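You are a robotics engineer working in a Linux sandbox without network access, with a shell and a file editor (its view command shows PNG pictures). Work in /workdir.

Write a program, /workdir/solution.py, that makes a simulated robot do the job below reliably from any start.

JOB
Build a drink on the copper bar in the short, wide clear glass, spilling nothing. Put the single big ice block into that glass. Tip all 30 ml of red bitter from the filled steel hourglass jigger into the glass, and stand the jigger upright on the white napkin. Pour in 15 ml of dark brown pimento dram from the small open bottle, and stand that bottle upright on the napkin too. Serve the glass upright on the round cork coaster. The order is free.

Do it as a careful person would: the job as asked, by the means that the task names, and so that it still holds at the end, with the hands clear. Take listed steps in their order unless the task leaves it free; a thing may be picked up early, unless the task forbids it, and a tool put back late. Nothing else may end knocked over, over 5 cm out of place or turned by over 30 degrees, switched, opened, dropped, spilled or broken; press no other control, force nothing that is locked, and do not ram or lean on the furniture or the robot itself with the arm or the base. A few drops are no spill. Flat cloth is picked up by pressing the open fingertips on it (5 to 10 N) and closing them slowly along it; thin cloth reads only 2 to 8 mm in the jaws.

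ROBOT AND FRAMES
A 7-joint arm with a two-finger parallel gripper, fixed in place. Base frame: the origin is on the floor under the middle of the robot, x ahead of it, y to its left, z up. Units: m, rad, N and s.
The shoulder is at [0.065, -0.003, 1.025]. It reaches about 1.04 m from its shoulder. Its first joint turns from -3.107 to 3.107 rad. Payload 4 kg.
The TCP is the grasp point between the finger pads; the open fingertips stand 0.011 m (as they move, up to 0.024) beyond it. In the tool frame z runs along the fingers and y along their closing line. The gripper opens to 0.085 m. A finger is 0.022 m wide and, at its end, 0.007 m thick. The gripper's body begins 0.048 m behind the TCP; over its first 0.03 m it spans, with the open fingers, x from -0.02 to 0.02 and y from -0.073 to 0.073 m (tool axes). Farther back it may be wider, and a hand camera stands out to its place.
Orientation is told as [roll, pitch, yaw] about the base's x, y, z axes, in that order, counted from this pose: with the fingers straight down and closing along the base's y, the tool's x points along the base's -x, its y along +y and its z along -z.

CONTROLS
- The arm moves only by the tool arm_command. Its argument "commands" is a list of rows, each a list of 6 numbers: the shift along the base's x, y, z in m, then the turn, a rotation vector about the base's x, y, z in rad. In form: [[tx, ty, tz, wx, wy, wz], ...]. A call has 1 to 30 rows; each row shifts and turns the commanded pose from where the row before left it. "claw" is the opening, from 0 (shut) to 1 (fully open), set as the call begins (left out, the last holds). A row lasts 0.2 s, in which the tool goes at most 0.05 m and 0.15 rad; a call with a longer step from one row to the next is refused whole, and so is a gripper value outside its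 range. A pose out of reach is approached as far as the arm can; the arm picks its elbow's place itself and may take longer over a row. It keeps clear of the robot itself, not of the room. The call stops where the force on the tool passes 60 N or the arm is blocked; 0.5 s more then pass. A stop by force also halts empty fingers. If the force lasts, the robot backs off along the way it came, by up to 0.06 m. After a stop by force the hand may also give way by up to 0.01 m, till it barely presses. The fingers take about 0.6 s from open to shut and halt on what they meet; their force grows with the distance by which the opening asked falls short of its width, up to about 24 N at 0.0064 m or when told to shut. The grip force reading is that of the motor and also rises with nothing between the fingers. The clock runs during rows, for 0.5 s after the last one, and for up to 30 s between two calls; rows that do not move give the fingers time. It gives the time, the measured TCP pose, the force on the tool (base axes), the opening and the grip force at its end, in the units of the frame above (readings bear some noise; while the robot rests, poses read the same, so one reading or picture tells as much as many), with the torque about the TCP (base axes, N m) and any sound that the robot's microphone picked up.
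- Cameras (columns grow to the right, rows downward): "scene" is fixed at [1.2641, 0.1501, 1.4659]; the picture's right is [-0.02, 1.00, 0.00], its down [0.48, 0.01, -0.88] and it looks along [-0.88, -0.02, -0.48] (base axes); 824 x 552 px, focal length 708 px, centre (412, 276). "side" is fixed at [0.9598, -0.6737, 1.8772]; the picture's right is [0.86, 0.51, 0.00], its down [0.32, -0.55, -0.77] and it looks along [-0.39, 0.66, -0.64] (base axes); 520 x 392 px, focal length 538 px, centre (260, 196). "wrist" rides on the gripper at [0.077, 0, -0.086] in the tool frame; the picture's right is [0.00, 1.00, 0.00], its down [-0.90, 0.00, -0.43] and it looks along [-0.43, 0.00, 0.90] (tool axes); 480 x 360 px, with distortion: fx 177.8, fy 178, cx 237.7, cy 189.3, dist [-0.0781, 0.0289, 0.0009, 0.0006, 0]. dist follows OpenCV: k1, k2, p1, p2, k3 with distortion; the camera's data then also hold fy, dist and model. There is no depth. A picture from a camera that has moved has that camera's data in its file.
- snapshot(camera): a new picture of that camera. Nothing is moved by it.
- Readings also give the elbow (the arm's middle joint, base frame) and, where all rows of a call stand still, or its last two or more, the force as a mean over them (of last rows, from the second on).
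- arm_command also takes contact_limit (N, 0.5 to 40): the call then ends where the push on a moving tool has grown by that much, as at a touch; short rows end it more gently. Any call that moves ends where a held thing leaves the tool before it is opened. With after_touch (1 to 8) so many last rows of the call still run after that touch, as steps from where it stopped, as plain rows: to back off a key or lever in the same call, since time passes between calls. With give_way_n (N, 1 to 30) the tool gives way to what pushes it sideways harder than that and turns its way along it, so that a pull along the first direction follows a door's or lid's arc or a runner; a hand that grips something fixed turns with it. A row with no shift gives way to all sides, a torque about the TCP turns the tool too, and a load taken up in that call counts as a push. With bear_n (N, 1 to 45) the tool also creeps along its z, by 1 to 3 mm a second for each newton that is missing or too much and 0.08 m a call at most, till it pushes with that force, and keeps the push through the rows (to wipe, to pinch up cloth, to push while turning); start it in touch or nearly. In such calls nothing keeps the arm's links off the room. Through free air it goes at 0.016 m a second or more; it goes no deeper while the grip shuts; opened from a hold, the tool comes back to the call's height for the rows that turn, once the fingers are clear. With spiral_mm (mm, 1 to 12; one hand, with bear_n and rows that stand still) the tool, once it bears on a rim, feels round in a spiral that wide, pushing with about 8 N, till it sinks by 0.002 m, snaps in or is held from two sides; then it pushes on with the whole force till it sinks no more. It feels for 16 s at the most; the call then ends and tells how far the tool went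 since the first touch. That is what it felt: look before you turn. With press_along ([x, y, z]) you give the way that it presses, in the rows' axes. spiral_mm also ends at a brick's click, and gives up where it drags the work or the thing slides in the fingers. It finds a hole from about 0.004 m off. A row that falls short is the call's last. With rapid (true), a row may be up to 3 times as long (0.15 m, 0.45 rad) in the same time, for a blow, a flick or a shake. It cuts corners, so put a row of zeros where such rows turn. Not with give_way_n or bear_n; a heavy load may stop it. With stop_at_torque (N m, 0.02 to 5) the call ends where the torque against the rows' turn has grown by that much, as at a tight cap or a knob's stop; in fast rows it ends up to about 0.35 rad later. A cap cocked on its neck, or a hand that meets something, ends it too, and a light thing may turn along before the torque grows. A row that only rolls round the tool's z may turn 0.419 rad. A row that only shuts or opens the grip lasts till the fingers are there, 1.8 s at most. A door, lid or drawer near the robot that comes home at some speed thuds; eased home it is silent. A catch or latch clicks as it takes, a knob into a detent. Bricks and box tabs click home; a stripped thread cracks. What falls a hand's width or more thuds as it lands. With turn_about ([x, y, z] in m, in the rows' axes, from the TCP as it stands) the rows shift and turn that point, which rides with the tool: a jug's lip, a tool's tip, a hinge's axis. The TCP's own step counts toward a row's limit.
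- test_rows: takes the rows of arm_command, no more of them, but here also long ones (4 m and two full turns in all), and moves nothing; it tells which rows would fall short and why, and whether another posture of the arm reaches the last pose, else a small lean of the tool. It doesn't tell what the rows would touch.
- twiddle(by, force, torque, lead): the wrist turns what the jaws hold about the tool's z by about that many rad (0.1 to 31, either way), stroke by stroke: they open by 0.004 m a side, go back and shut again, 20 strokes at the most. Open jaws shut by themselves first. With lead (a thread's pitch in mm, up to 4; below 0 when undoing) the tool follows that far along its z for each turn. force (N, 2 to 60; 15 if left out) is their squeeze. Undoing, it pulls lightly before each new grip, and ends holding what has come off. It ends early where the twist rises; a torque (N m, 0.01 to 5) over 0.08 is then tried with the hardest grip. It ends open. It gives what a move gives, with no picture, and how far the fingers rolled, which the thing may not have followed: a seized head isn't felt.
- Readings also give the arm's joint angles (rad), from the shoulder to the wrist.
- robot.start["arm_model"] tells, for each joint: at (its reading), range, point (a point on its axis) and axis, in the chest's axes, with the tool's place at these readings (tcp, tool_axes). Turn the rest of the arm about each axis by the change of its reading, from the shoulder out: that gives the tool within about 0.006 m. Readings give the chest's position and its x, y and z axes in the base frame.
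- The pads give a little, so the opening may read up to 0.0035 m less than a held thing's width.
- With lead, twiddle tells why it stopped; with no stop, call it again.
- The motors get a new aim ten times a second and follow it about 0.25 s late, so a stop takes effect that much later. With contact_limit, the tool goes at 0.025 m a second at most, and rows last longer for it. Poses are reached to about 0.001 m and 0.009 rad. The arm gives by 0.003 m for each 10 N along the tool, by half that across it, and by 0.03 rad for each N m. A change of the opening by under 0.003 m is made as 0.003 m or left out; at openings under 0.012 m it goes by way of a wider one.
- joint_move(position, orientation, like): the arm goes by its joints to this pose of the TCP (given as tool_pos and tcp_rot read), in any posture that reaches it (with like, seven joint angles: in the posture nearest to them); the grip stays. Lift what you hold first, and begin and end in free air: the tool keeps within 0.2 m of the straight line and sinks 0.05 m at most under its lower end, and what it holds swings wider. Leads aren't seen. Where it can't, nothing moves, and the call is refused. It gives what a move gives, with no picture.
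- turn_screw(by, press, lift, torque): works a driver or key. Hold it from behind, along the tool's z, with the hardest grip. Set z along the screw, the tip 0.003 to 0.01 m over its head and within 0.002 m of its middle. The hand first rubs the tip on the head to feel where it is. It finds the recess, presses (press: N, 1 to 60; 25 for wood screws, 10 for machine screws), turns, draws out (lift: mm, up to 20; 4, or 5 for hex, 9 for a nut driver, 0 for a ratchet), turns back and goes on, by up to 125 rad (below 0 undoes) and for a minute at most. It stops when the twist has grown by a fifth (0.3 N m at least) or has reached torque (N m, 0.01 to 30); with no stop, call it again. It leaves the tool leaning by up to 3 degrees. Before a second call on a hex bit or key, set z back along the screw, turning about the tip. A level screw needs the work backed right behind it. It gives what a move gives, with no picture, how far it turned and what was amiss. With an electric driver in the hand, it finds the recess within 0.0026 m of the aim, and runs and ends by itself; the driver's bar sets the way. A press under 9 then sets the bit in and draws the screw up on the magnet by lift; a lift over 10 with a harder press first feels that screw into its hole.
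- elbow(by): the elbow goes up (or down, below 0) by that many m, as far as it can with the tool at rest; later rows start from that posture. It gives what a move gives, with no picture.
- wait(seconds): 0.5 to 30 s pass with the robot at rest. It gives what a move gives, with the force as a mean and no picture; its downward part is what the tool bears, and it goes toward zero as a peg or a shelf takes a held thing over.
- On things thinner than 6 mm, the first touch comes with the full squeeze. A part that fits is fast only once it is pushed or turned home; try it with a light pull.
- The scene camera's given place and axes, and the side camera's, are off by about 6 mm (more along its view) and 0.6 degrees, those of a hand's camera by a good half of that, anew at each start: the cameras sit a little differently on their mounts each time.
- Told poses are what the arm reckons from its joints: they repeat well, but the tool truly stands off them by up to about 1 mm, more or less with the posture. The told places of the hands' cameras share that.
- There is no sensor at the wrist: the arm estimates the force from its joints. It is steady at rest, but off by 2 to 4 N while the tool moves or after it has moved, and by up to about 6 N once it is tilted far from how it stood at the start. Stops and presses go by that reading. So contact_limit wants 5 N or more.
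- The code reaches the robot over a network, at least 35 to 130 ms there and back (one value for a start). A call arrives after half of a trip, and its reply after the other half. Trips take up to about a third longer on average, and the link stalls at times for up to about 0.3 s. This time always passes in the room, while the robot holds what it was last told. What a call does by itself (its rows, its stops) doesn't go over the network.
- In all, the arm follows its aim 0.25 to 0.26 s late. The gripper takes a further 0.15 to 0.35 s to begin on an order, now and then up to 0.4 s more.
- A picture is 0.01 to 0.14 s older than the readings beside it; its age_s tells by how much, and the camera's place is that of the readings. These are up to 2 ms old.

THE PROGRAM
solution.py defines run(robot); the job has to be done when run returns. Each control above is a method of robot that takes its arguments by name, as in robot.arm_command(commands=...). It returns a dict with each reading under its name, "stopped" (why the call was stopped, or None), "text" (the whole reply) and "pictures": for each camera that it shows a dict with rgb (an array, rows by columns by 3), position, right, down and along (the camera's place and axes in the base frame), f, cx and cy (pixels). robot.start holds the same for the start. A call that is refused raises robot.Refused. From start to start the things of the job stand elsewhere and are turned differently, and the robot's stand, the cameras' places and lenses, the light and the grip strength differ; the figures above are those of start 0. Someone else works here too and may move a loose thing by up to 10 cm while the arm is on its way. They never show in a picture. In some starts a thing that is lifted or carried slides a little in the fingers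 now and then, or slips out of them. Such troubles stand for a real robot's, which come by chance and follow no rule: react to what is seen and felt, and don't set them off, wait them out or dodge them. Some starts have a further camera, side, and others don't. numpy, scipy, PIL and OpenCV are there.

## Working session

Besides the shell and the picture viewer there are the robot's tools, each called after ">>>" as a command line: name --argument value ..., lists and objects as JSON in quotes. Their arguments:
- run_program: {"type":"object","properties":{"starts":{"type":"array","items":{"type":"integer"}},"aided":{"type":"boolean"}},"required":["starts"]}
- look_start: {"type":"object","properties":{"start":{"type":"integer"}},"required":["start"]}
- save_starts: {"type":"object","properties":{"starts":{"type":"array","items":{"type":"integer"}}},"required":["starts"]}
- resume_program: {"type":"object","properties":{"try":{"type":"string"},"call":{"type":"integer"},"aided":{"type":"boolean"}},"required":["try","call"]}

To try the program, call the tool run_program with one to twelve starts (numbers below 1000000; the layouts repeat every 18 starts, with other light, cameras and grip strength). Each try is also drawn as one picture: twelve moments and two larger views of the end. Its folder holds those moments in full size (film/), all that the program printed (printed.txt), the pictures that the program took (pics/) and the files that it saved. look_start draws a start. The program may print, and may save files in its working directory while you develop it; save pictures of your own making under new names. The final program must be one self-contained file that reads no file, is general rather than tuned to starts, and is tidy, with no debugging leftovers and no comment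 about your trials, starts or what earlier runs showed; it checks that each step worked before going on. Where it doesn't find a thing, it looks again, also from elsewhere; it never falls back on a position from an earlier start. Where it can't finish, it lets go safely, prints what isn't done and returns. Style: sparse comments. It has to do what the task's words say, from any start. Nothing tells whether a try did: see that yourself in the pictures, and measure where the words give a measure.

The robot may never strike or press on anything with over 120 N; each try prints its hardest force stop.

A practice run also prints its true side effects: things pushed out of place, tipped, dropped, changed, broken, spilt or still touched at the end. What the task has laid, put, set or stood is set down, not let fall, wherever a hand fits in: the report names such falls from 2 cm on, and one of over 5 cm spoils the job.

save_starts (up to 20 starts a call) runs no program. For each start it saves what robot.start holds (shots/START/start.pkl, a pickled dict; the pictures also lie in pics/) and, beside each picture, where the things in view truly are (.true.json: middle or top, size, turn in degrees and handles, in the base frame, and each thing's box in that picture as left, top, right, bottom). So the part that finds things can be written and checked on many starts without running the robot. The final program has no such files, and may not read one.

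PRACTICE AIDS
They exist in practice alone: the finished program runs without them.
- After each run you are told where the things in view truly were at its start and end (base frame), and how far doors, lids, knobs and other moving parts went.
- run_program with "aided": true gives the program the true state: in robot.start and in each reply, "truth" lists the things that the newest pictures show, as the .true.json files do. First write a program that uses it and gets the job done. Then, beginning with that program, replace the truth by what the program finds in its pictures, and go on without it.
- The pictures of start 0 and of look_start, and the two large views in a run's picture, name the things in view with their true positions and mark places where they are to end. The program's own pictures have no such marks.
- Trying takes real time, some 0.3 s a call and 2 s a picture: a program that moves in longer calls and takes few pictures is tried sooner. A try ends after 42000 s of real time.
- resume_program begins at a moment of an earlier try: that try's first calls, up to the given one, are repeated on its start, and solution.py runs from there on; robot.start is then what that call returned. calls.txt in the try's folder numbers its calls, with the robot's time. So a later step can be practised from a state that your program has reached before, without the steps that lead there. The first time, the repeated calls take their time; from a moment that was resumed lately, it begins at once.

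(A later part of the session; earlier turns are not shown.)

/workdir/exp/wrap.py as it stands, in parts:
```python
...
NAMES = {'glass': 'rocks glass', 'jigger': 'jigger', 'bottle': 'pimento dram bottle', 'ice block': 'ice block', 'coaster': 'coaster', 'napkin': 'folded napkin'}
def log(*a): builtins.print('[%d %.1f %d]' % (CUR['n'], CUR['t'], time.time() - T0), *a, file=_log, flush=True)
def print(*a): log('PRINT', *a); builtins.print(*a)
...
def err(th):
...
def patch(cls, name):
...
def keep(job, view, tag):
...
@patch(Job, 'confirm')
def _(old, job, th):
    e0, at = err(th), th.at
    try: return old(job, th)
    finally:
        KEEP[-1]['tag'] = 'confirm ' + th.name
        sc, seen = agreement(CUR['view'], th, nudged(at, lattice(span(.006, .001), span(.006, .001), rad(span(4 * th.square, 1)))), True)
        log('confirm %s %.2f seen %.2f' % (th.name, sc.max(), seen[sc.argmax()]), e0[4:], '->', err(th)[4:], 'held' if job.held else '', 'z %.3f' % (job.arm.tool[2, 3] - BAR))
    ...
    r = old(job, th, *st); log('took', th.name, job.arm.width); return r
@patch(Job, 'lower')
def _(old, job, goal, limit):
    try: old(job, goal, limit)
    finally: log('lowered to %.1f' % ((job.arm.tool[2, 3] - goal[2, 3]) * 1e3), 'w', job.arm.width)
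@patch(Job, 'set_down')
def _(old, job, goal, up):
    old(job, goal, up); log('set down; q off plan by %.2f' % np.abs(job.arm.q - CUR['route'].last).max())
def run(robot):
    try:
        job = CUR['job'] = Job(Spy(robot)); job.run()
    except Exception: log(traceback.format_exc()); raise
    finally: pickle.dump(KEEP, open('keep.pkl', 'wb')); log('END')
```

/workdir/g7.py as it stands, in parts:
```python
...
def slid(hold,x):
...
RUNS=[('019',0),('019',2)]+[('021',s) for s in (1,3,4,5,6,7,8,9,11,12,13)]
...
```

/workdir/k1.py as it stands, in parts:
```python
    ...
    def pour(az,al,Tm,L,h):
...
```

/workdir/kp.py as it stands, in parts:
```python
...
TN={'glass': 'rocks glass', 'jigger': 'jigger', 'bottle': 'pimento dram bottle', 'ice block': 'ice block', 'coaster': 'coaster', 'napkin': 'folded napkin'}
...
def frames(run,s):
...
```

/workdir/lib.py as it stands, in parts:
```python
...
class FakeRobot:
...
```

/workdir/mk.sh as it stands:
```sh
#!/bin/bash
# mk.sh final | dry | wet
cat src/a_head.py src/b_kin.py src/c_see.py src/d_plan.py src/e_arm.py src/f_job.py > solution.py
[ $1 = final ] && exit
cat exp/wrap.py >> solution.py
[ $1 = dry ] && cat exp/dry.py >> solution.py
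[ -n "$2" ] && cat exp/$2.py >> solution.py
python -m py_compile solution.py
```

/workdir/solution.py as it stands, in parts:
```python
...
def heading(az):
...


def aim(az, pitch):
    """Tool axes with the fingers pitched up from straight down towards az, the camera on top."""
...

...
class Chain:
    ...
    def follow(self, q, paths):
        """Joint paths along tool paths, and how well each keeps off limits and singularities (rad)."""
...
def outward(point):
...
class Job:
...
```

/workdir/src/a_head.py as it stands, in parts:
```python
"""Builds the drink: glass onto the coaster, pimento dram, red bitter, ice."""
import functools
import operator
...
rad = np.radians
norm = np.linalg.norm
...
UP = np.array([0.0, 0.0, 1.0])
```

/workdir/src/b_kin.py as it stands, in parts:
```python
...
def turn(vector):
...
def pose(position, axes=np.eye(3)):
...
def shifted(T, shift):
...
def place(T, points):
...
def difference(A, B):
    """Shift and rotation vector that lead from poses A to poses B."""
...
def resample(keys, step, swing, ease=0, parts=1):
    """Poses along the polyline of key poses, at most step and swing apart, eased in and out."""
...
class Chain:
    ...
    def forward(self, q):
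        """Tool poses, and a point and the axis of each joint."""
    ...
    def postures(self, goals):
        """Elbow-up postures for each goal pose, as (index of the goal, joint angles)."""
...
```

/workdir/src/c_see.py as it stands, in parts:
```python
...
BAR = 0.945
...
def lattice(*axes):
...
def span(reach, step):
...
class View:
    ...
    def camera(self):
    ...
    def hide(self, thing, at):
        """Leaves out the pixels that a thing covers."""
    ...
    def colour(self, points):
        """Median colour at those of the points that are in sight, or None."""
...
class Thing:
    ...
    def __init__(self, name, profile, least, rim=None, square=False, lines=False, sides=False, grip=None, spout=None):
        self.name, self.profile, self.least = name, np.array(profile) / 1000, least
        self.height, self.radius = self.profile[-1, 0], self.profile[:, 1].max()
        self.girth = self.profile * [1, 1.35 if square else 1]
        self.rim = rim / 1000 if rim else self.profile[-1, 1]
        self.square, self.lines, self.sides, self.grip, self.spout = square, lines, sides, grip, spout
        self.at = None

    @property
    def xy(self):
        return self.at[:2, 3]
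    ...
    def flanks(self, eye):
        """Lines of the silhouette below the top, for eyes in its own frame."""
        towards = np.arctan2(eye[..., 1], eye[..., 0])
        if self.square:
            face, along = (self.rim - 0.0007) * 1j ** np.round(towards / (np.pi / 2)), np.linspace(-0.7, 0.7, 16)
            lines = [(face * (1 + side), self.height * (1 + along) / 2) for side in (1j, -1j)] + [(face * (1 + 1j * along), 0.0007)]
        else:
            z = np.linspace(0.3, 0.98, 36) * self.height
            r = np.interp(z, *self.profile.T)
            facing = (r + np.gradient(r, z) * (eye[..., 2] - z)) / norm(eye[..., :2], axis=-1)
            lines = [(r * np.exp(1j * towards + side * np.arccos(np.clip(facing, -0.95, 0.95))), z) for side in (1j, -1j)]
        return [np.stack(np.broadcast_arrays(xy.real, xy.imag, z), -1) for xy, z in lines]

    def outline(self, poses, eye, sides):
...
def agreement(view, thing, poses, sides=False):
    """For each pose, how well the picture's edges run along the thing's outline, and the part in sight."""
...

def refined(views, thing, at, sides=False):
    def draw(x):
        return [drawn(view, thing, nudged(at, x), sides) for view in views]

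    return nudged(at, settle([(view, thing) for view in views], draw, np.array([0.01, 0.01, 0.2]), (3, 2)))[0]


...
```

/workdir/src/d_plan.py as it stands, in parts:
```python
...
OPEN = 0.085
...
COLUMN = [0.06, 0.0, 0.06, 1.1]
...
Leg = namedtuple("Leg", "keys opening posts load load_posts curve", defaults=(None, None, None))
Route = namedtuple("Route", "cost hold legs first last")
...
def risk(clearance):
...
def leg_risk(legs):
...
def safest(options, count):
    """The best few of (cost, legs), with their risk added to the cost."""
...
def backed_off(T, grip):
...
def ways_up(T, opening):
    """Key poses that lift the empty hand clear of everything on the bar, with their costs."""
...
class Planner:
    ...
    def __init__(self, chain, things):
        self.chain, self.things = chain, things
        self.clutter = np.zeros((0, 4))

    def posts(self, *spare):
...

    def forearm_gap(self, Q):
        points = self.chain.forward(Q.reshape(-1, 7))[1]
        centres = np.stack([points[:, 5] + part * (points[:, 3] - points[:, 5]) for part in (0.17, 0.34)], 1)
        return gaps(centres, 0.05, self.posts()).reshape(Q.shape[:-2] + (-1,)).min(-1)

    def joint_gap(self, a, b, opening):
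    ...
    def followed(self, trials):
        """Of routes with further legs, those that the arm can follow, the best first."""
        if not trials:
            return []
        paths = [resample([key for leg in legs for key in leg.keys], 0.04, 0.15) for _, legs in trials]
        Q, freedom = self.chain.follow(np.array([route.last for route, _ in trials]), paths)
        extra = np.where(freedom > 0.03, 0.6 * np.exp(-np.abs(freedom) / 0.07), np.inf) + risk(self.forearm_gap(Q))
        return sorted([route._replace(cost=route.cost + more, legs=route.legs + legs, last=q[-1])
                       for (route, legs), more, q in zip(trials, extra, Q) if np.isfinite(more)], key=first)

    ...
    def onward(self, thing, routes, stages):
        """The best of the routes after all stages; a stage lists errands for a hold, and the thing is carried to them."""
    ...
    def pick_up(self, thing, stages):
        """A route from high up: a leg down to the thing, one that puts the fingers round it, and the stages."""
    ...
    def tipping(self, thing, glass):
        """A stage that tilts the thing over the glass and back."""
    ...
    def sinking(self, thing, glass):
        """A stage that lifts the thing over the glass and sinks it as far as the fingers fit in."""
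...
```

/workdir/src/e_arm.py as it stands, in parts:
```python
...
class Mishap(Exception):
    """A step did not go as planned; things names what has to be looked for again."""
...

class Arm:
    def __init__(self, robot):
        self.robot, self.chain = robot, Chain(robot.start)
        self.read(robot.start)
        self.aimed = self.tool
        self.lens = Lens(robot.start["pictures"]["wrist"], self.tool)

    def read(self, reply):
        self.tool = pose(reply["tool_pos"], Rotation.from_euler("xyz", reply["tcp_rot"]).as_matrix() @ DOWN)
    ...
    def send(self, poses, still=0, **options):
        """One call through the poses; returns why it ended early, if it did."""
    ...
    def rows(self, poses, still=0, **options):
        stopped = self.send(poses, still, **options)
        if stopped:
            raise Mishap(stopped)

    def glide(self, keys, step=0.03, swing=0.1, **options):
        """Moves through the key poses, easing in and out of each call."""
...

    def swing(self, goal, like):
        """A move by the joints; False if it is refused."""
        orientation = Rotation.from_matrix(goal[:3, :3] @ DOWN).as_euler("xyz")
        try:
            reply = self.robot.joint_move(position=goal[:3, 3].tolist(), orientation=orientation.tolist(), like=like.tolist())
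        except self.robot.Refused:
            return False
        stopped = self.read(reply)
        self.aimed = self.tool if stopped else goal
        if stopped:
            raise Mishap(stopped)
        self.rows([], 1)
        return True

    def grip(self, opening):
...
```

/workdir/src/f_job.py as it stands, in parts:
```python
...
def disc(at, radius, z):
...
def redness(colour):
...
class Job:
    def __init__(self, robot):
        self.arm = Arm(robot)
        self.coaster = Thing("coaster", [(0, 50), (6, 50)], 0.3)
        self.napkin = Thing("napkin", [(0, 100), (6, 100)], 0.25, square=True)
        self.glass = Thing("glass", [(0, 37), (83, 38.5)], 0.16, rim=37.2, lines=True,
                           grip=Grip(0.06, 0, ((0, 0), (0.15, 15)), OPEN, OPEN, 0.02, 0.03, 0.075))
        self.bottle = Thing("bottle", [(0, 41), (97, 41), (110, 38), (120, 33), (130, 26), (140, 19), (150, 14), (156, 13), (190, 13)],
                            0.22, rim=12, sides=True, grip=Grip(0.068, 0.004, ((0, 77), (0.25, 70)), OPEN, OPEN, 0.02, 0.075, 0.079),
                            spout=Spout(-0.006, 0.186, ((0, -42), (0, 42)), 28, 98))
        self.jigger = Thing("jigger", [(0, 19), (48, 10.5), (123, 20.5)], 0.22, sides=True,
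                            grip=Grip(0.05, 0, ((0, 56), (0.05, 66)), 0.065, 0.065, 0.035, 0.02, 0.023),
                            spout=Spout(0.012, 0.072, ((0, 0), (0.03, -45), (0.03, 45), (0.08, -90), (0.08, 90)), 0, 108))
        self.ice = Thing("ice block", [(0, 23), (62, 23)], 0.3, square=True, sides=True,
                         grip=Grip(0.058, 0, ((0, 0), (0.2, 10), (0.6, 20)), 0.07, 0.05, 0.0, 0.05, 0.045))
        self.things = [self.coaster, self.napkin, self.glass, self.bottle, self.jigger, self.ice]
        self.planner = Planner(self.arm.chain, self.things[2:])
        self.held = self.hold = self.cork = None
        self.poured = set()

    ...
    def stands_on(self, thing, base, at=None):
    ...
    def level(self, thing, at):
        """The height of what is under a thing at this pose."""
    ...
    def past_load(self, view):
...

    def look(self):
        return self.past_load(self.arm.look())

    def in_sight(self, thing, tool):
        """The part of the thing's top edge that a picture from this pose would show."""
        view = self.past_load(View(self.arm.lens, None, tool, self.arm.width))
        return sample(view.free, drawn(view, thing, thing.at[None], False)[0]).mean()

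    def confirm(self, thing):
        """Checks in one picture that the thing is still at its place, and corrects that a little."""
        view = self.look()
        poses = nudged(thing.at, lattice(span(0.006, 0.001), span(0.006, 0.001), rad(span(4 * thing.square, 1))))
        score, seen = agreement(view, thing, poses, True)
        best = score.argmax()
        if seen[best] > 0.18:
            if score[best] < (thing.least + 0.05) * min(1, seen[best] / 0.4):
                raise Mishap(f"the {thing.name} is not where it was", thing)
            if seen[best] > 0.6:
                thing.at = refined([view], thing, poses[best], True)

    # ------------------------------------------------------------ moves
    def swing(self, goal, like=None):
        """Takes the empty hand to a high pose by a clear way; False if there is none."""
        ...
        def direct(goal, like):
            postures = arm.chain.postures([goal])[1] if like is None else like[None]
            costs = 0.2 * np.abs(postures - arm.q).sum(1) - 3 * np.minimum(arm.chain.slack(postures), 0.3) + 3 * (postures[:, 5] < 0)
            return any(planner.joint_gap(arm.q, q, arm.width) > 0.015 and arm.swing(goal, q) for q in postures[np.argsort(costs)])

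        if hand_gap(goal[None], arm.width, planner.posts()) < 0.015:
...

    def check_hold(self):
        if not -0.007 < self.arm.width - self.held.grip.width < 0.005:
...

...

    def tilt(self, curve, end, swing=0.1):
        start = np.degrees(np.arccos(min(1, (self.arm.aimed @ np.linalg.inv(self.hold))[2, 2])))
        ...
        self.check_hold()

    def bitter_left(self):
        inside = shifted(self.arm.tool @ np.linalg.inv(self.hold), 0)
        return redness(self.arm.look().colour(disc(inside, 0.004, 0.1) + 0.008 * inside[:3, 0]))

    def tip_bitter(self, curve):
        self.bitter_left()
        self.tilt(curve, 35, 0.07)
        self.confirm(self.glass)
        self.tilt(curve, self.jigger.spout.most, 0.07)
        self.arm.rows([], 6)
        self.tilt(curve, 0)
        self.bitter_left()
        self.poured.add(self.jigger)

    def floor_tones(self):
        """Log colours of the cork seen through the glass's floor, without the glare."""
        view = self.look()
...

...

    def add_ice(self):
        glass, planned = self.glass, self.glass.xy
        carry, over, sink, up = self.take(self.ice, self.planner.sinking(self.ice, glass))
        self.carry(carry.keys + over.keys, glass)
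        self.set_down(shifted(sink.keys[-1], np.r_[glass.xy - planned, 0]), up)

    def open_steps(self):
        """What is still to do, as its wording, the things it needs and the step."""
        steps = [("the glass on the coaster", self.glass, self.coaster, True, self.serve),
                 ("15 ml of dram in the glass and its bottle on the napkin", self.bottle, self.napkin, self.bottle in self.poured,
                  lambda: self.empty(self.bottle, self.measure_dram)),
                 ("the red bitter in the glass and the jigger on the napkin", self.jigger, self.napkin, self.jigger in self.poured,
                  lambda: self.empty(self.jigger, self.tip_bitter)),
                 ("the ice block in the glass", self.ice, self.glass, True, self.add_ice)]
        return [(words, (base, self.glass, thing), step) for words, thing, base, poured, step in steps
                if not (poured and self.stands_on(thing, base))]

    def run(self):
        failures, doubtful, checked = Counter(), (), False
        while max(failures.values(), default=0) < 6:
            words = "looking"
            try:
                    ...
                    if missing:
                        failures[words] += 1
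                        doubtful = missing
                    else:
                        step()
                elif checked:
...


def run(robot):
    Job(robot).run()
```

```bash
cd /workdir; for s in 12 13 1 4 7; do echo == $s; grep -v "REFUSED\|seek" runs/021_start$s/log.txt | awk '/took ice/{f=1} f' | head -$([ $s -gt 10 ] && echo 17 || echo 9) | cut -c1-150; done
```

```text
== 12
[199 336.3 1049] took ice block 0.0459
[201 340.2 1056] confirm glass 0.80 seen 0.48 [-1.6  0.6] -> [-1.6  0.6] held z 0.179
[203 344.4 1062] STOP stopped in row 11: touch [] [0.5802, -0.0687, 1.0899] [0.0, -0.4, -0.7] 0.0459
[204 346.4 1065] TRUTH moved rocks glass [0.582, -0.069, 0.992] -> [0.578, -0.067, 0.995] tilt 5 last seen 344.4 tcp [ 0.58  -0.069  1.09 ]
[204 346.4 1065] STOP stopped in row 7: touch [] [0.579, -0.0683, 1.072] [1.5, -0.2, -0.5] 0.0459
[205 347.8 1068] STOP stopped in row 4: touch [] [0.5798, -0.069, 1.0691] [1.0, 0.0, -0.7] 0.0459
[205 347.8 1068] lowered to 15.1 w 0.0459
[206 349.2 1069] TRUTH moved rocks glass [0.579, -0.068, 0.994] -> [0.584, -0.071, 0.992] tilt 0 last seen 347.8 tcp [ 0.58  -0.069  1.069]
[209 353.1 1074] confirm ice block 0.48 seen 1.00 [-8.6  4.6] -> [-10.3   7.3]  z 0.251
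[209 353.1 1074] set down; q off plan by 0.09
[239 381.5 1107] PLAN ice block None None None 0.0s
[239 381.5 1107] PRINT At the ice block in the glass: there is no clear way for the ice block.
[271 413.6 1149] PLAN ice block None None None 0.0s
[271 413.6 1149] PRINT At the ice block in the glass: there is no clear way for the ice block.
[303 445.1 1190] PLAN ice block None None None 0.0s
[303 445.1 1190] PRINT At the ice block in the glass: there is no clear way for the ice block.
[335 476.6 1230] PLAN ice block None None None 0.0s
== 13
[230 365.0 1180] took ice block 0.0459
[232 368.6 1187] confirm glass 0.92 seen 0.46 [ 0.4 -1.7] -> [ 0.4 -1.7] held z 0.179
[234 372.4 1192] STOP stopped in row 11: touch [] [0.5303, 0.0297, 1.0905] [-0.1, -2.2, -1.4] 0.0459
[235 374.1 1195] STOP stopped in row 6: touch [] [0.5301, 0.0298, 1.0768] [-1.2, -0.4, -0.7] 0.0459
[236 375.6 1199] STOP stopped in row 5: touch [] [0.53, 0.0294, 1.0687] [-0.5, -0.6, -1.8] 0.0459
[237 376.9 1201] STOP stopped in row 3: touch [] [0.53, 0.0297, 1.0651] [0.6, -2.1, 0.1] 0.0459
[238 378.0 1203] STOP stopped in row 3: touch [] [0.53, 0.0295, 1.063] [0.0, 0.6, -2.5] 0.0459
[238 378.0 1203] lowered to 9.0 w 0.0459
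[242 383.8 1211] confirm ice block 0.23 seen 1.00 [-0.6 -1.7] -> [-0.6 -1.7]  z 0.256
[242 383.8 1211] PRINT At the ice block in the glass: the ice block is not where it was.
[376 534.4 1419] survey coa [-0.8 -0.1] nap [-1.4 -0.7] gla [-1.5 -0.6] bot [-1.9 -1.7] jig [-0.1  0.6] ice [158.1 445.6] 28
[376 534.4 1419] PLAN ice block None None None 0.0s
[376 534.4 1419] PRINT At the ice block in the glass: there is no clear way for the ice block.
[408 580.9 1475] PLAN ice block None None None 0.0s
[408 580.9 1475] PRINT At the ice block in the glass: there is no clear way for the ice block.
[440 610.8 1514] PLAN ice block None None None 0.0s
[440 610.8 1514] PRINT At the ice block in the glass: there is no clear way for the ice block.
== 1
[206 322.5 1060] took ice block 0.0459
[208 326.4 1065] confirm glass 0.90 seen 0.48 [-1.3  0.8] -> [-1.3  0.8] held z 0.179
[210 332.1 1074] lowered to -3.9 w 0.0459
[214 337.6 1081] confirm ice block 0.67 seen 1.00 [-0.3 -0.2] -> [-0.  -0.5]  z 0.251
[214 337.6 1081] set down; q off plan by 0.01
[259 377.7 1132] PRINT The drink is built and served.
[259 377.7 1132] END
== 4
[207 325.0 841] took ice block 0.046
[209 329.6 849] confirm glass 0.88 seen 0.46 [-1.5  0.3] -> [-1.5  0.3] held z 0.179
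[211 335.6 856] TRUTH moved rocks glass [0.572, 0.072, 0.993] -> [0.568, 0.071, 0.993] tilt 0 last seen 330.9 tcp [0.57  0.072 1.123]
[211 335.6 856] STOP stopped in row 19: touch [] [0.5704, 0.0728, 1.0511] [0.8, 0.4, 2.9] 0.046
[211 335.6 856] lowered to -2.9 w 0.046
[215 341.1 866] confirm ice block 0.83 seen 1.00 [-0.5  0.3] -> [1.3 0.8]  z 0.247
[215 341.1 866] set down; q off plan by 0.02
[260 381.3 924] PRINT The drink is built and served.
[260 381.3 924] END
== 7
[205 316.6 1027] took ice block 0.0461
[207 321.0 1035] INHAND ice block [ 1.   0.1 -5.4] dtilt 3 w 0.0461
[207 321.0 1035] confirm glass 0.89 seen 0.44 [-1.8  0.3] -> [-1.8  0.3] held z 0.179
[209 326.6 1042] lowered to -3.9 w 0.0461
[213 332.0 1048] confirm ice block 0.83 seen 1.00 [-2.8  1.3] -> [-0.2 -1.2]  z 0.247
[213 332.0 1048] set down; q off plan by 0.08
[258 370.7 1094] PRINT The drink is built and served.
[258 370.7 1094] END
```

```bash
cd /workdir; cat > g9.py <<'E'
from g7 import *
name='jigger'; th=TH[name]
X=lattice([0],[0],np.arange(-0.012,0.003,0.002),rad(span(15,1.5)))
for run,s in RUNS:
    o=[]
    for v in frames(run,s):
        k=v.k; t=k['truth'].get(TN[name])
        if k['held']!=name or t['n']!=k['n']: continue
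        P=v.tool@slid(k['hold'],X); sc,seen=agreement(v,th,P,False); i=sc.argmax(); a0=v.tool@np.linalg.inv(k['hold'])
        d0=place(np.linalg.inv(a0),np.array([t['centre']]))[0]-[0,0,th.height/2]
        o.append('%.2f %d,%.0f(%d,%.0f)'%(sc[i],X[i,2]*1e3,np.degrees(X[i,3]),d0[2]*1e3,t['tilt']-np.degrees(np.arccos(min(1,a0[2,2])))))
    print(s,' '.join(o[:7]))
E
python g9.py
```

```text
0 0.88 -6,0(0,-0) 0.90 -2,0(-1,-0) 0.87 -6,0(0,-0)
2 0.68 -12,-6(-5,5) 0.66 -12,-6(-6,5) 0.76 -12,-6(-6,5)
1 0.70 -6,-2(0,3) 0.70 -6,-2(0,2) 0.70 -8,-3(0,2) 0.74 -6,-2(0,3) 0.65 -8,-6(0,4) 0.69 -6,-4(0,7)
3 0.73 -10,-2(-5,2) 0.73 -10,-2(-4,2) 0.74 -6,-2(0,-0) 0.76 -6,-2(0,-0) 0.77 -6,-2(0,-0) 0.80 0,0(0,-0) 0.77 -6,-2(0,-0)
4 0.79 -6,0(0,-0) 0.81 0,2(0,-0) 0.81 0,2(0,-0) 0.79 0,2(0,1) 0.84 0,2(0,-0) 0.86 0,2(0,-0)
5 0.89 -6,-4(0,3) 0.88 -6,-4(0,3) 0.88 -6,-4(0,3) 0.87 -6,-3(0,3) 0.91 -6,-7(0,7) 0.86 -6,-7(-1,7) 0.82 -6,0(0,-0)
6 0.78 -6,0(0,-0) 0.77 -6,0(0,-0) 0.77 -6,0(0,-0) 0.81 -6,0(-1,0) 0.80 -6,0(0,-0) 0.80 -6,0(-1,-0)
7 0.74 -6,0(0,-0) 0.76 -6,0(0,-0) 0.77 -6,0(0,-0) 0.82 -6,0(0,0) 0.79 -6,0(0,-0) 0.80 -6,0(0,-0)
8 0.90 -6,0(0,-0) 0.90 -6,0(0,-0) 0.90 -6,0(0,-0) 0.89 -6,0(0,0) 0.90 -6,0(0,-0) 0.91 -6,0(0,-0)
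9 0.74 -6,-3(-1,4) 0.82 0,-2(-1,4) 0.82 0,-2(-1,4) 0.75 -2,-3(-1,4) 0.81 -2,-4(0,6) 0.82 -2,-4(0,6)
11 0.89 -6,0(0,-0) 0.89 -6,0(0,-0) 0.89 -6,0(0,-0) 0.81 -6,-6(-1,7) 0.84 -2,-6(-1,7) 0.83 -2,-6(0,7) 0.80 -6,-2(0,1)
12 0.84 -6,0(0,-0) 0.83 -6,0(0,-0) 0.84 -6,0(0,-0) 0.86 -2,0(0,-0) 0.83 -2,0(0,-0) 0.84 -2,0(0,-0)
13 0.90 -8,-4(0,4) 0.89 -8,-4(0,4) 0.89 -8,-4(0,4) 0.88 -8,-4(0,4) 0.89 -8,-7(0,7) 0.90 -8,-7(0,7)
```

```bash
cd /workdir; cp -r src src_021; python - <<'E'
def sub(p, pairs):
    s=open(p).read()
    for a,b in pairs:
        assert s.count(a)==1,(p,a[:60],s.count(a))
        s=s.replace(a,b)
    open(p,'w').write(s)

sub('src/c_see.py',[
('''        towards = np.arctan2(eye[..., 1], eye[..., 0])
        if self.square:
            face, along = (self.rim - 0.0007) * 1j ** np.round(towards / (np.pi / 2)), np.linspace(-0.7, 0.7, 16)
            lines = [(face * (1 + side), self.height * (1 + along) / 2) for side in (1j, -1j)] + [(face * (1 + 1j * along), 0.0007)]
        else:
            z = np.linspace(0.3, 0.98, 36) * self.height
            r = np.interp(z, *self.profile.T)
            facing = (r + np.gradient(r, z) * (eye[..., 2] - z)) / norm(eye[..., :2], axis=-1)
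            lines = [(r * np.exp(1j * towards + side * np.arccos(np.clip(facing, -0.95, 0.95))), z) for side in (1j, -1j)]
        return [np.stack(np.broadcast_arrays(xy.real, xy.imag, z), -1) for xy, z in lines]
''','''        z = np.linspace(0.3, 0.98, 36) * self.height
        r = np.interp(z, *self.profile.T)
        facing = (r + np.gradient(r, z) * (eye[..., 2] - z)) / norm(eye[..., :2], axis=-1)
        towards, aside = np.arctan2(eye[..., 1], eye[..., 0]), np.arccos(np.clip(facing, -0.95, 0.95))
        return [np.stack(np.broadcast_arrays(r * np.cos(a), r * np.sin(a), z), -1) for a in (towards + aside, towards - aside)]
'''),
('''        self.at = None

    @property
    def xy''','''        self.at, self.doubted = None, []

    @property
    def xy'''),
('''def refined(views''','''def slid(hold, slides, turns):
    """Holds after the thing has slid along its axis and turned between the pads, and those two amounts."""
    x = lattice(slides, turns)
    at = np.tile(np.linalg.inv(hold), (len(x), 1, 1))
    at[:, :3, 3] += x[:, :1] * at[0, :3, 2]
    at[:, :3] = turn(x[:, 1:] * [0, 1, 0]) @ at[:, :3]
    return np.linalg.inv(at), x


def refined(views'''),
])

sub('src/d_plan.py',[
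('''        self.clutter = np.zeros((0, 4))
''','''        self.clutter, self.shunned = np.zeros((0, 4)), np.zeros((0, 7))
'''),
('''+ risk(self.forearm_gap(Q))
''','''+ risk(self.forearm_gap(Q))
        extra += 1.5 * (np.abs(Q[:, :, None] - self.shunned).max(-1) < 0.3).any(1).sum(1)
'''),
('''    def forearm_gap(self, Q):''','''    def shun(self, q):
        """Makes routes dearer that come near a posture which the arm could not take or leave."""
        self.shunned = np.vstack([self.shunned, q])

    def forearm_gap(self, Q):'''),
])

sub('src/e_arm.py',[
('''    def swing(self, goal, like):
        """A move by the joints; False if it is refused."""''','''    def swing(self, goal, like, splits=0):
        """A move by the joints, in halves if it is refused whole; False if that fails too."""'''),
('''        except self.robot.Refused:
            return False
''','''        except self.robot.Refused:
            half = (self.q + like) / 2
            return splits > 0 and all(self.swing(T, q, splits - 1) for T, q in ((self.chain.forward(half[None])[0][0], half), (goal, like)))
'''),
('''        if stopped:
            raise Mishap(stopped)

    def glide''','''        if stopped:
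            raise (Mishap if "left the tool" in stopped else Blocked)(stopped)

    def glide'''),
('''class Arm:''','''class Blocked(Mishap):
    """The arm was stopped on its way."""


class Arm:'''),
])

sub('src/f_job.py',[
('''0.3, square=True, sides=True,''','''0.3, square=True,'''),
('''        self.held = self.hold = self.cork = None''','''        self.held = self.hold = self.first_hold = self.first_width = self.cork = None'''),
('''    def look(self):
        return self.past_load(self.arm.look())
''','''    def look(self):
        """A picture without what the hand holds; on the way it tells how that sits between the fingers."""
        view = self.arm.look()
        if self.held is self.jigger:
            holds, x = slid(self.first_hold, np.arange(-0.012, 0.003, 0.002), rad(span(21, 1.5)))
            score = agreement(view, self.jigger, view.tool @ np.linalg.inv(holds))[0]
            if score.max() > 0.45:
                self.hold = slid(self.first_hold, [0], [x[score.argmax(), 1]])[0][0]
        return self.past_load(view)

    def watch_bottle(self):
        """A bottle that slides down stays between the fingers, so only its shoulder and width tell of it."""
        view = self.arm.look()
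        holds, x = slid(self.first_hold, np.arange(-0.06, 0.005, 0.002), [0])
        score = agreement(view, self.bottle, view.tool @ np.linalg.inv(holds), True)[0]
        far = x[:, 0] < -0.017
        if score[~far].max() < 0.8 * score[far].max() or self.arm.width < self.first_width - 0.002 and score[~far].max() < 0.25:
            self.hold = holds[far][score[far].argmax()]
            raise Mishap("the bottle has slid in the fingers")
'''),
('''    def confirm(self, thing):
        """Checks in one picture that the thing is still at its place, and corrects that a little."""
        view = self.look()
        poses''','''    def confirm(self, thing, enough=0.6):
        """Checks in one picture that the thing is still at its place, and corrects that if enough of it shows."""
        view = self.look()
        eye = view.camera[:2, 3]
        for other in {self.bottle, self.jigger} - {thing, self.held}:
            if other.at is not None and norm(other.xy - eye) < norm(thing.xy - eye) + thing.radius:
                view.hide(other, other.at)
        view.free[ndimage.binary_erosion(view.rgb.min(-1) > 245, iterations=3)] = 0
        poses'''),
('''        if seen[best] > 0.18:
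            if score[best] < (thing.least + 0.05) * min(1, seen[best] / 0.4):
                raise Mishap(f"the {thing.name} is not where it was", thing)
            if seen[best] > 0.6:
                thing.at = refined([view], thing, poses[best], True)
''','''        least = 0.21 * 0.6 ** sum(norm(xy - thing.xy) < 0.008 for xy in thing.doubted)
        if seen[best] > 0.3 and score[best] < least:
            thing.doubted.append(thing.xy)
            raise Mishap(f"the {thing.name} is not where it was", thing)
        if seen[best] > enough and score[best] > thing.least + 0.05:
            thing.at = refined([view], thing, poses[best], True)
'''),
('''            return any(planner.joint_gap(arm.q, q, arm.width) > 0.015 and arm.swing(goal, q) for q in postures[np.argsort(costs)])
''','''            return any(planner.joint_gap(arm.q, q, arm.width) > 0.015 and arm.swing(goal, q, 0 if like is None else 2)
                       for q in postures[np.argsort(costs)])
'''),
])
s=open('src/f_job.py').read()
a=s.index('    def check_hold(self):'); b=s.index('    def tilt(self, curve')
s=s[:a]+'''    def gripped(self):
        return self.held is not None and -0.007 < self.arm.width - self.held.grip.width < 0.005

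    def check_hold(self):
        if not self.gripped():
            raise Mishap(f"the {self.held.name} is not in the hand as it should be")

    def take(self, thing, route):
        """Picks the thing up, and returns the legs of the route that remain."""
        if not route:
            raise Mishap(f"there is no clear way for the {thing.name}", *self.things)
        if not self.swing(route.legs[0].keys[0], route.first):
            self.planner.shun(route.first)
            raise Mishap(f"the arm finds no way to the {thing.name}")
        (top, near, before), (_, grasp) = (np.linalg.inv(thing.at) @ np.array(leg.keys) for leg in route.legs[:2])
        self.arm.grip(thing.grip.opening)
        self.confirm(thing)
        for keys in (resample([top, near], 9, 9, parts=2)[:1], [near, before]):
            self.arm.glide(thing.at @ keys)
            self.confirm(thing)
        self.arm.glide(thing.at @ [before], 0.01)
        self.held = thing
        self.hold = self.first_hold = route.hold
        self.arm.glide(thing.at @ [grasp], 0.006, contact_limit=10)
        self.arm.grip(0)
        self.first_width = self.arm.width
        self.check_hold()
        return route.legs[2:]

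    def plan_on(self, stage):
        """Legs that take the held thing from here through the stage, or None."""
        here = Route(0, self.hold, [Leg([self.arm.aimed], self.arm.width, None)], self.arm.q, self.arm.q)
        route = self.planner.onward(self.held, [here], [stage])
        return route and route.legs[1:]

    def carry(self, keys, towards=None):
        """Carries the held thing, and checks what it goes towards as late as that is well in sight."""
        last = len(keys) - np.argmax([min(self.in_sight(towards, key), 0.4) for key in keys[::-1]]) if towards else 0
        for part in filter(len, (keys[:last], keys[last:])):
            for stretch in np.array_split(part, (len(part) + 1) // 2 if self.held is self.bottle else 1):
                self.arm.glide(stretch, 0.025, 0.08)
                self.check_hold()
                if self.held is self.bottle:
                    self.watch_bottle()
            if towards:
                self.confirm(towards)

    def lower(self, goal):
        """Lowers the held thing until it bears, and tells how far above the goal; a high touch is tried again."""
        arm = self.arm
        arm.glide([pose(np.r_[goal[:2, 3], arm.aimed[2, 3]], goal[:3, :3])], 0.01)
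        for _ in range(6):
            before = arm.tool[2, 3]
            stopped = arm.send(resample([arm.aimed, shifted(goal, -0.004 * UP)], 0.004, 0.1)[:30], contact_limit=6)
            self.check_hold()
            if stopped and "left the tool" in stopped:
                raise Mishap(stopped)
            if arm.tool[2, 3] < goal[2, 3] + 0.003 or stopped and before - arm.tool[2, 3] < 0.003:
                break
        return arm.tool[2, 3] - goal[2, 3]

    def release(self, up=None):
        """Opens the hand and backs it off; given the way up, takes it and checks that the thing stands."""
        arm, thing = self.arm, self.held
        at = arm.tool @ np.linalg.inv(self.hold)
        arm.grip(thing.grip.release)
        thing.at, self.held = pose(np.r_[at[:2, 3], self.level(thing, at)], turn(np.arctan2(at[1, 0], at[0, 0]) * UP)), None
        arm.send(resample([arm.aimed, backed_off(arm.aimed, thing.grip)], 0.012, 0.1, ease=2))
        if up:
            arm.glide(up.keys[1:])
            self.confirm(thing)

    def stand(self, carry, down, up, base=None):
        """Carries the held thing to its spot, which goes with the base as that is seen, and sets it down."""
        planned = base and base.xy
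        self.carry(carry.keys, base)
        if self.lower(shifted(down.keys[-1], np.r_[base.xy - planned, 0] if base else 0)) > 0.03:
            raise Mishap(f"something is in the way of the {self.held.name}", *self.things)
        self.release(up)

    def let_go(self):
        """Stands what is still held where it came from, or else where it is, and lifts the hand clear."""
        arm, thing = self.arm, self.held
        try:
            if self.gripped() and (arm.tool @ np.linalg.inv(self.hold))[2, 3] > BAR + 0.018:
                legs = self.plan_on(self.planner.standing(thing, [(0, thing.at[:3, 3])]))
                if legs:
                    return self.stand(*legs)
        except Mishap as mishap:
            print(f"While putting back: {mishap}.")
        with contextlib.suppress(Mishap):
            if self.gripped():
                self.lower(shifted(arm.aimed, (BAR + thing.grip.height - arm.aimed[2, 3]) * UP))
        if self.held:
            self.release()
        posts = self.planner.posts()
        ways = [(cost, [Leg(keys, arm.width, posts)]) for cost, keys in ways_up(arm.aimed, arm.width)]
        routes = self.planner.followed([(Route(cost, None, [], arm.q, arm.q), legs) for cost, legs in safest(ways, 4) or ways])
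        arm.send(resample((routes[0].legs if routes else ways[0][1])[0].keys, 0.025, 0.1, ease=2)[:30])
        arm.grip(OPEN)

    # ------------------------------------------------------------ steps

    def serve(self):
        stage = self.planner.standing(self.glass, [(0, np.r_[self.coaster.xy, BAR + self.coaster.height])])
        self.stand(*self.take(self.glass, self.planner.pick_up(self.glass, [stage])), self.coaster)

    def empty(self, thing, pour):
        """Pours from the thing and stands it on the napkin; with no way to pour from here, only the latter."""
        napkin, planner = self.napkin, self.planner
        reach = napkin.radius - thing.profile[0, 1] - 0.018
        feet = place(napkin.at, lattice(span(reach, reach), span(reach, reach), [napkin.height]))
        ranges = norm(feet[:, :2] - COLUMN[:2], axis=1)
        costs = 2 * (ranges.max() - ranges) if thing is self.bottle else 0.5 * norm(feet[:, :2] - napkin.xy, axis=1)
        standing = planner.standing(thing, list(zip(costs, feet)))
        route = thing not in self.poured and planner.pick_up(thing, [planner.tipping(thing, self.glass), standing])
        legs = self.take(thing, route or not self.stands_on(thing, napkin) and planner.pick_up(thing, [standing]))
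        if route:
            self.carry(legs[0].keys, self.glass)
            try:
                pour(legs[1].curve)
            finally:
                self.tilt(legs[1].curve, thing.spout.least)
            legs = self.plan_on(standing) or legs[-3:]
        self.stand(*legs, napkin)

'''+s[b:]
a=s.index('    def bitter_left(self):'); b=s.index('    def floor_tones')
s=s[:a]+'''    def bitter_left(self):
        inside = self.arm.tool @ np.linalg.inv(self.hold)
        return redness(self.arm.look().colour(disc(inside, 0.004, 0.1) + 0.008 * inside[:3, 0]))

    def tip_bitter(self, curve):
        self.bitter_left()
        self.tilt(curve, 35, 0.07)
        self.confirm(self.glass)
        self.tilt(curve, self.jigger.spout.most, 0.07)
        self.arm.rows([], 6)
        self.tilt(curve, 0)
        self.look()
        self.bitter_left()
        self.poured.add(self.jigger)

'''+s[b:]
a=s.index('    def add_ice(self):'); b=s.index('    def open_steps')
s=s[:a]+'''    def add_ice(self):
        """The block fits with a millimetre or two to spare: where it meets the rim, it is lifted and tried aside."""
        arm, glass, planned = self.arm, self.glass, self.glass.xy
        carry, over, sink, up = self.take(self.ice, self.planner.pick_up(self.ice, [self.planner.sinking(self.ice, glass)]))
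        self.carry(carry.keys + over.keys, glass)
        for aside in ((0, 0), (2.5, 0), (-2.5, 0), (0, 1.5), (0, -1.5), (5, 0), (-5, 0)):
            self.confirm(glass, 0.35)
            shift = np.r_[glass.xy - planned, 0] + sink.keys[0][:3, :2] @ (np.array(aside) + [0.7, 0]) / 1000
            above, goal = (shifted(key, shift) for key in sink.keys)
            near, within = shifted(above, -0.022 * UP), shifted(above, -0.04 * UP)
            arm.glide([above, near], 0.008)
            stopped = arm.send([*resample([near, within], 0.002, 0.1), *resample([within, goal], 0.004, 0.1)], contact_limit=6)
            self.check_hold()
            if not stopped or arm.tool[2, 3] < goal[2, 3] + 0.008:
                return self.release(up)
            arm.glide([above], 0.012)
        raise Mishap("the ice block does not go into the glass", glass)

'''+s[b:]
s=s.replace('''                failures[words] += 1
                doubtful = [thing for''','''                failures[words] += 1
                if isinstance(mishap, Blocked):
                    self.planner.shun(self.arm.q)
                doubtful = [thing for''')
open('src/f_job.py','w').write(s)
sub('src/a_head.py',[('import functools','import contextlib\nimport functools')])
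E
python - <<'E'
s=open('/workdir/exp/wrap.py').read()
s=s.replace("def _(old, job, th):\n    e0, at = err(th), th.at\n    try: return old(job, th)","def _(old, job, th, *a):\n    e0, at = err(th), th.at\n    try: return old(job, th, *a)")
a=s.index("@patch(Job, 'lower')"); b=s.index("def run(robot):")
s=s[:a]+'''@patch(Job, 'lower')
def _(old, job, goal):
    try: return old(job, goal)
    finally: log('lowered to %.1f' % ((job.arm.tool[2, 3] - goal[2, 3]) * 1e3), 'w', job.arm.width)
@patch(Job, 'release')
def _(old, job, *a):
    log('release', job.held.name, 'z %.3f' % (job.arm.tool[2, 3] - BAR)); old(job, *a)
@patch(Job, 'plan_on')
def _(old, job, st):
    r = old(job, st); log('plan_on', r and [round(leg_risk([l]), 2) for l in r], 'turn %.1f' % np.degrees(difference(job.first_hold, job.hold)[4])); return r
@patch(Arm, 'look')
def _(old, arm):
    v = CUR['raw'] = old(arm); return v
@patch(Job, 'watch_bottle')
def _(old, job):
    try: old(job)
    finally:
        v = CUR['raw']; keep(job, v, 'watch'); holds, x = slid(job.first_hold, np.arange(-0.06, 0.005, 0.002), [0]); far = x[:, 0] < -0.017
        sc = agreement(v, job.bottle, v.tool @ np.linalg.inv(holds), True)[0]; t = TR.get(NAMES['bottle'])
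        d = t and (place(np.linalg.inv(v.tool @ np.linalg.inv(job.first_hold)), np.array([t['centre']]))[0, 2] - 0.095) * 1e3
        log('watch %.2f far %.2f at %d dw %.1f true %s' % (sc[~far].max(), sc[far].max(), x[sc.argmax(), 0] * 1e3, (job.arm.width - job.first_width) * 1e3, d and round(d)))
'''+s[b:]
open('/workdir/exp/wrap.py','w').write(s)
E
cd /workdir; cat exp/e12.py | tail -30; sed -n '/def tilt/,/def add_ice/p' src/f_job.py | head -5; ./mk.sh dry && echo ok
```

```text
    if norm(a.T('pimento dram bottle')-b)>0.003: print('bottle moved',a.T('pimento dram bottle')); return
    a.go(G,v=0.008,still=2); a.grip(0)
    def rep(tag,sc=False):
        if sc: a.snap('scene',tag)
        p=a.snap('wrist',tag); col,part=gauge(p,g)
        t=a.truth['pimento dram bottle']; T=a.pose(); print(tag,a.r['t'],round(time.time()-t0),np.round(T[:3,:3].T@(a.T('pimento dram bottle')-T[:3,3])*1e3,1),t['tilt'],a.r['width'],np.round(col,2),round(part,2),a.r['stopped']); a.save()
        if a.r['stopped']: raise SystemExit
        return col[0]
    rep('grip'); a.go(up,P(30),v=0.02,w=0.08); rep(30); g=a.T('rocks glass')
    a.go(*[P(t) for t in np.arange(32,65,2)],w=0.08); rep(64,True); g=a.T('rocks glass')
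    a.go(*[P(t) for t in np.arange(65,85,1)],w=0.05); c0=rep(84); t=84; last=0
    for n in range(45):
        if last<0.04: t+=1.0 if t<87 else 0.6; a.rows([P(t)])
        elif still>=3: t+=0.6; a.rows([P(t)]); still=0
        else: a.robot.wait(seconds=0.5)
        A=c0-rep(round(t,1))
        if A<0.02: c0-=A*0.7
        still=still+1 if n and A-last<0.06 and last>=0.04 else 0
        last=A
        if A>stop or t>99: break
    a.rows([P(t-3),P(t-8),P(t-14),P(t-20),P(68),P(64)]); rep('back',True); a.rows([],5); rep('settled',True)
    a.go(*[P(t) for t in np.arange(62,29,-2)],up,shifted(G,[0,0,0.01]),w=0.12)
    a.by([0,0,-0.02],v=0.004,contact_limit=8); a.grip(1); a.go(pre,v=0.015); a.go(top)
    R=aim(rad(60),0); T=pose([g[0],g[1],1.2],R); e=[.7,.1,1.3]
    keys=[T,pose([g[0],g[1],1.011],R),T,pose(e,aim(rad(60),rad(60))),pose(e,aim(rad(60),rad(122)))]
    a.jm(T,a.plan(keys)); a.snap('wrist','final'); a.snap('scene','final'); g=a.T('rocks glass')
    a.go(pose([g[0],g[1],1.08],R)); a.snap('wrist','near'); g=a.T('rocks glass')
    a.go(pose([g[0],g[1],1.08],R),pose([g[0],g[1],1.011],R),still=2); a.grip(0); a.snap('wrist','held'); a.save()
    a.go(*keys[2:],v=0.04,w=0.14,still=10); a.show(); a.snap('wrist','dumped'); print(a.r['t'],time.time()-t0,time.ctime())
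    a.save()
    def tilt(self, curve, end, swing=0.1):
        start = np.degrees(np.arccos(min(1, (self.arm.aimed @ np.linalg.inv(self.hold))[2, 2])))
        self.arm.glide([curve(self.hold, tilt) for tilt in np.linspace(start, end, 24)], 0.03, swing)
        self.check_hold()

ok
```

```bash
cd /workdir; grep -ril "spil" runs/*/printed.txt runs/*/calls.txt runs/*/*.json 2>/dev/null | head; ls runs | tr '\n' ' ' | cut -c1-900; cat > exp/dump.py <<'E'
_run0 = Job.run
def _run_dump(job):
    _run0(job); arm = job.arm; g = job.glass
    log('DUMP')
    try:
        job.planner.things = [t for t in job.planner.things if t is not job.ice]
        az = outward(g.xy); T = pose(np.r_[g.xy, 1.22], aim(az, 0)); e = np.r_[COLUMN[:2], 1.33] + 0.62 * heading(az)
        keys = [T, pose(np.r_[g.xy, BAR + .066], aim(az, 0)), T, pose(e, aim(az, rad(60))), pose(e, aim(az, rad(122)))]
        i, Q = arm.chain.postures([T]); _, good = arm.chain.follow(Q, [resample(keys, .04, .15)] * len(Q))
        job.swing(T, Q[good.argmax()]); arm.grip(OPEN); arm.glide([shifted(keys[1], 0.06 * UP)]); keep(job, arm.look(), 'final')
        job.arm.robot.snapshot(camera='scene')
        arm.glide([keys[1]], 0.01); arm.grip(0)
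        path = resample([arm.aimed] + keys[2:], 0.04, 0.14)
        for k in range(0, len(path), 6): log(arm.send(path[k:k + 6]))
        arm.send([], 10)
    except Exception: log(traceback.format_exc())
Job.run = _run_dump
E
./mk.sh wet dump; timeout 300 python - <<'E'
import re
exec(open('/workdir/lib.py').read())
J=Job(FakeRobot()); print('ok')
import subprocess; print(subprocess.run('python -m pyflakes solution.py',shell=True,capture_output=True,text=True).stdout[:800])
E
```

```text
002_start0 003_start0 004_start0 005_start0 005_start18 005_start7 006_start0 007_start0 008_start0 009_start0 010_start0 011_start0 012_start0 013_start0 014_start0 015_start0 016_start18 016_start36 016_start54 017_start108 017_start126 017_start144 017_start162 017_start180 017_start198 017_start216 017_start234 017_start252 017_start270 017_start72 017_start90 018_start18 018_start20 018_start22 018_start23 018_start25 018_start27 018_start29 018_start30 018_start31 018_start32 018_start34 018_start35 019_start0 019_start2 020_start0 021_start1 021_start10 021_start11 021_start12 021_start13 021_start3 021_start4 021_start5 021_start6 021_start7 021_start8 021_start9 
ok
```

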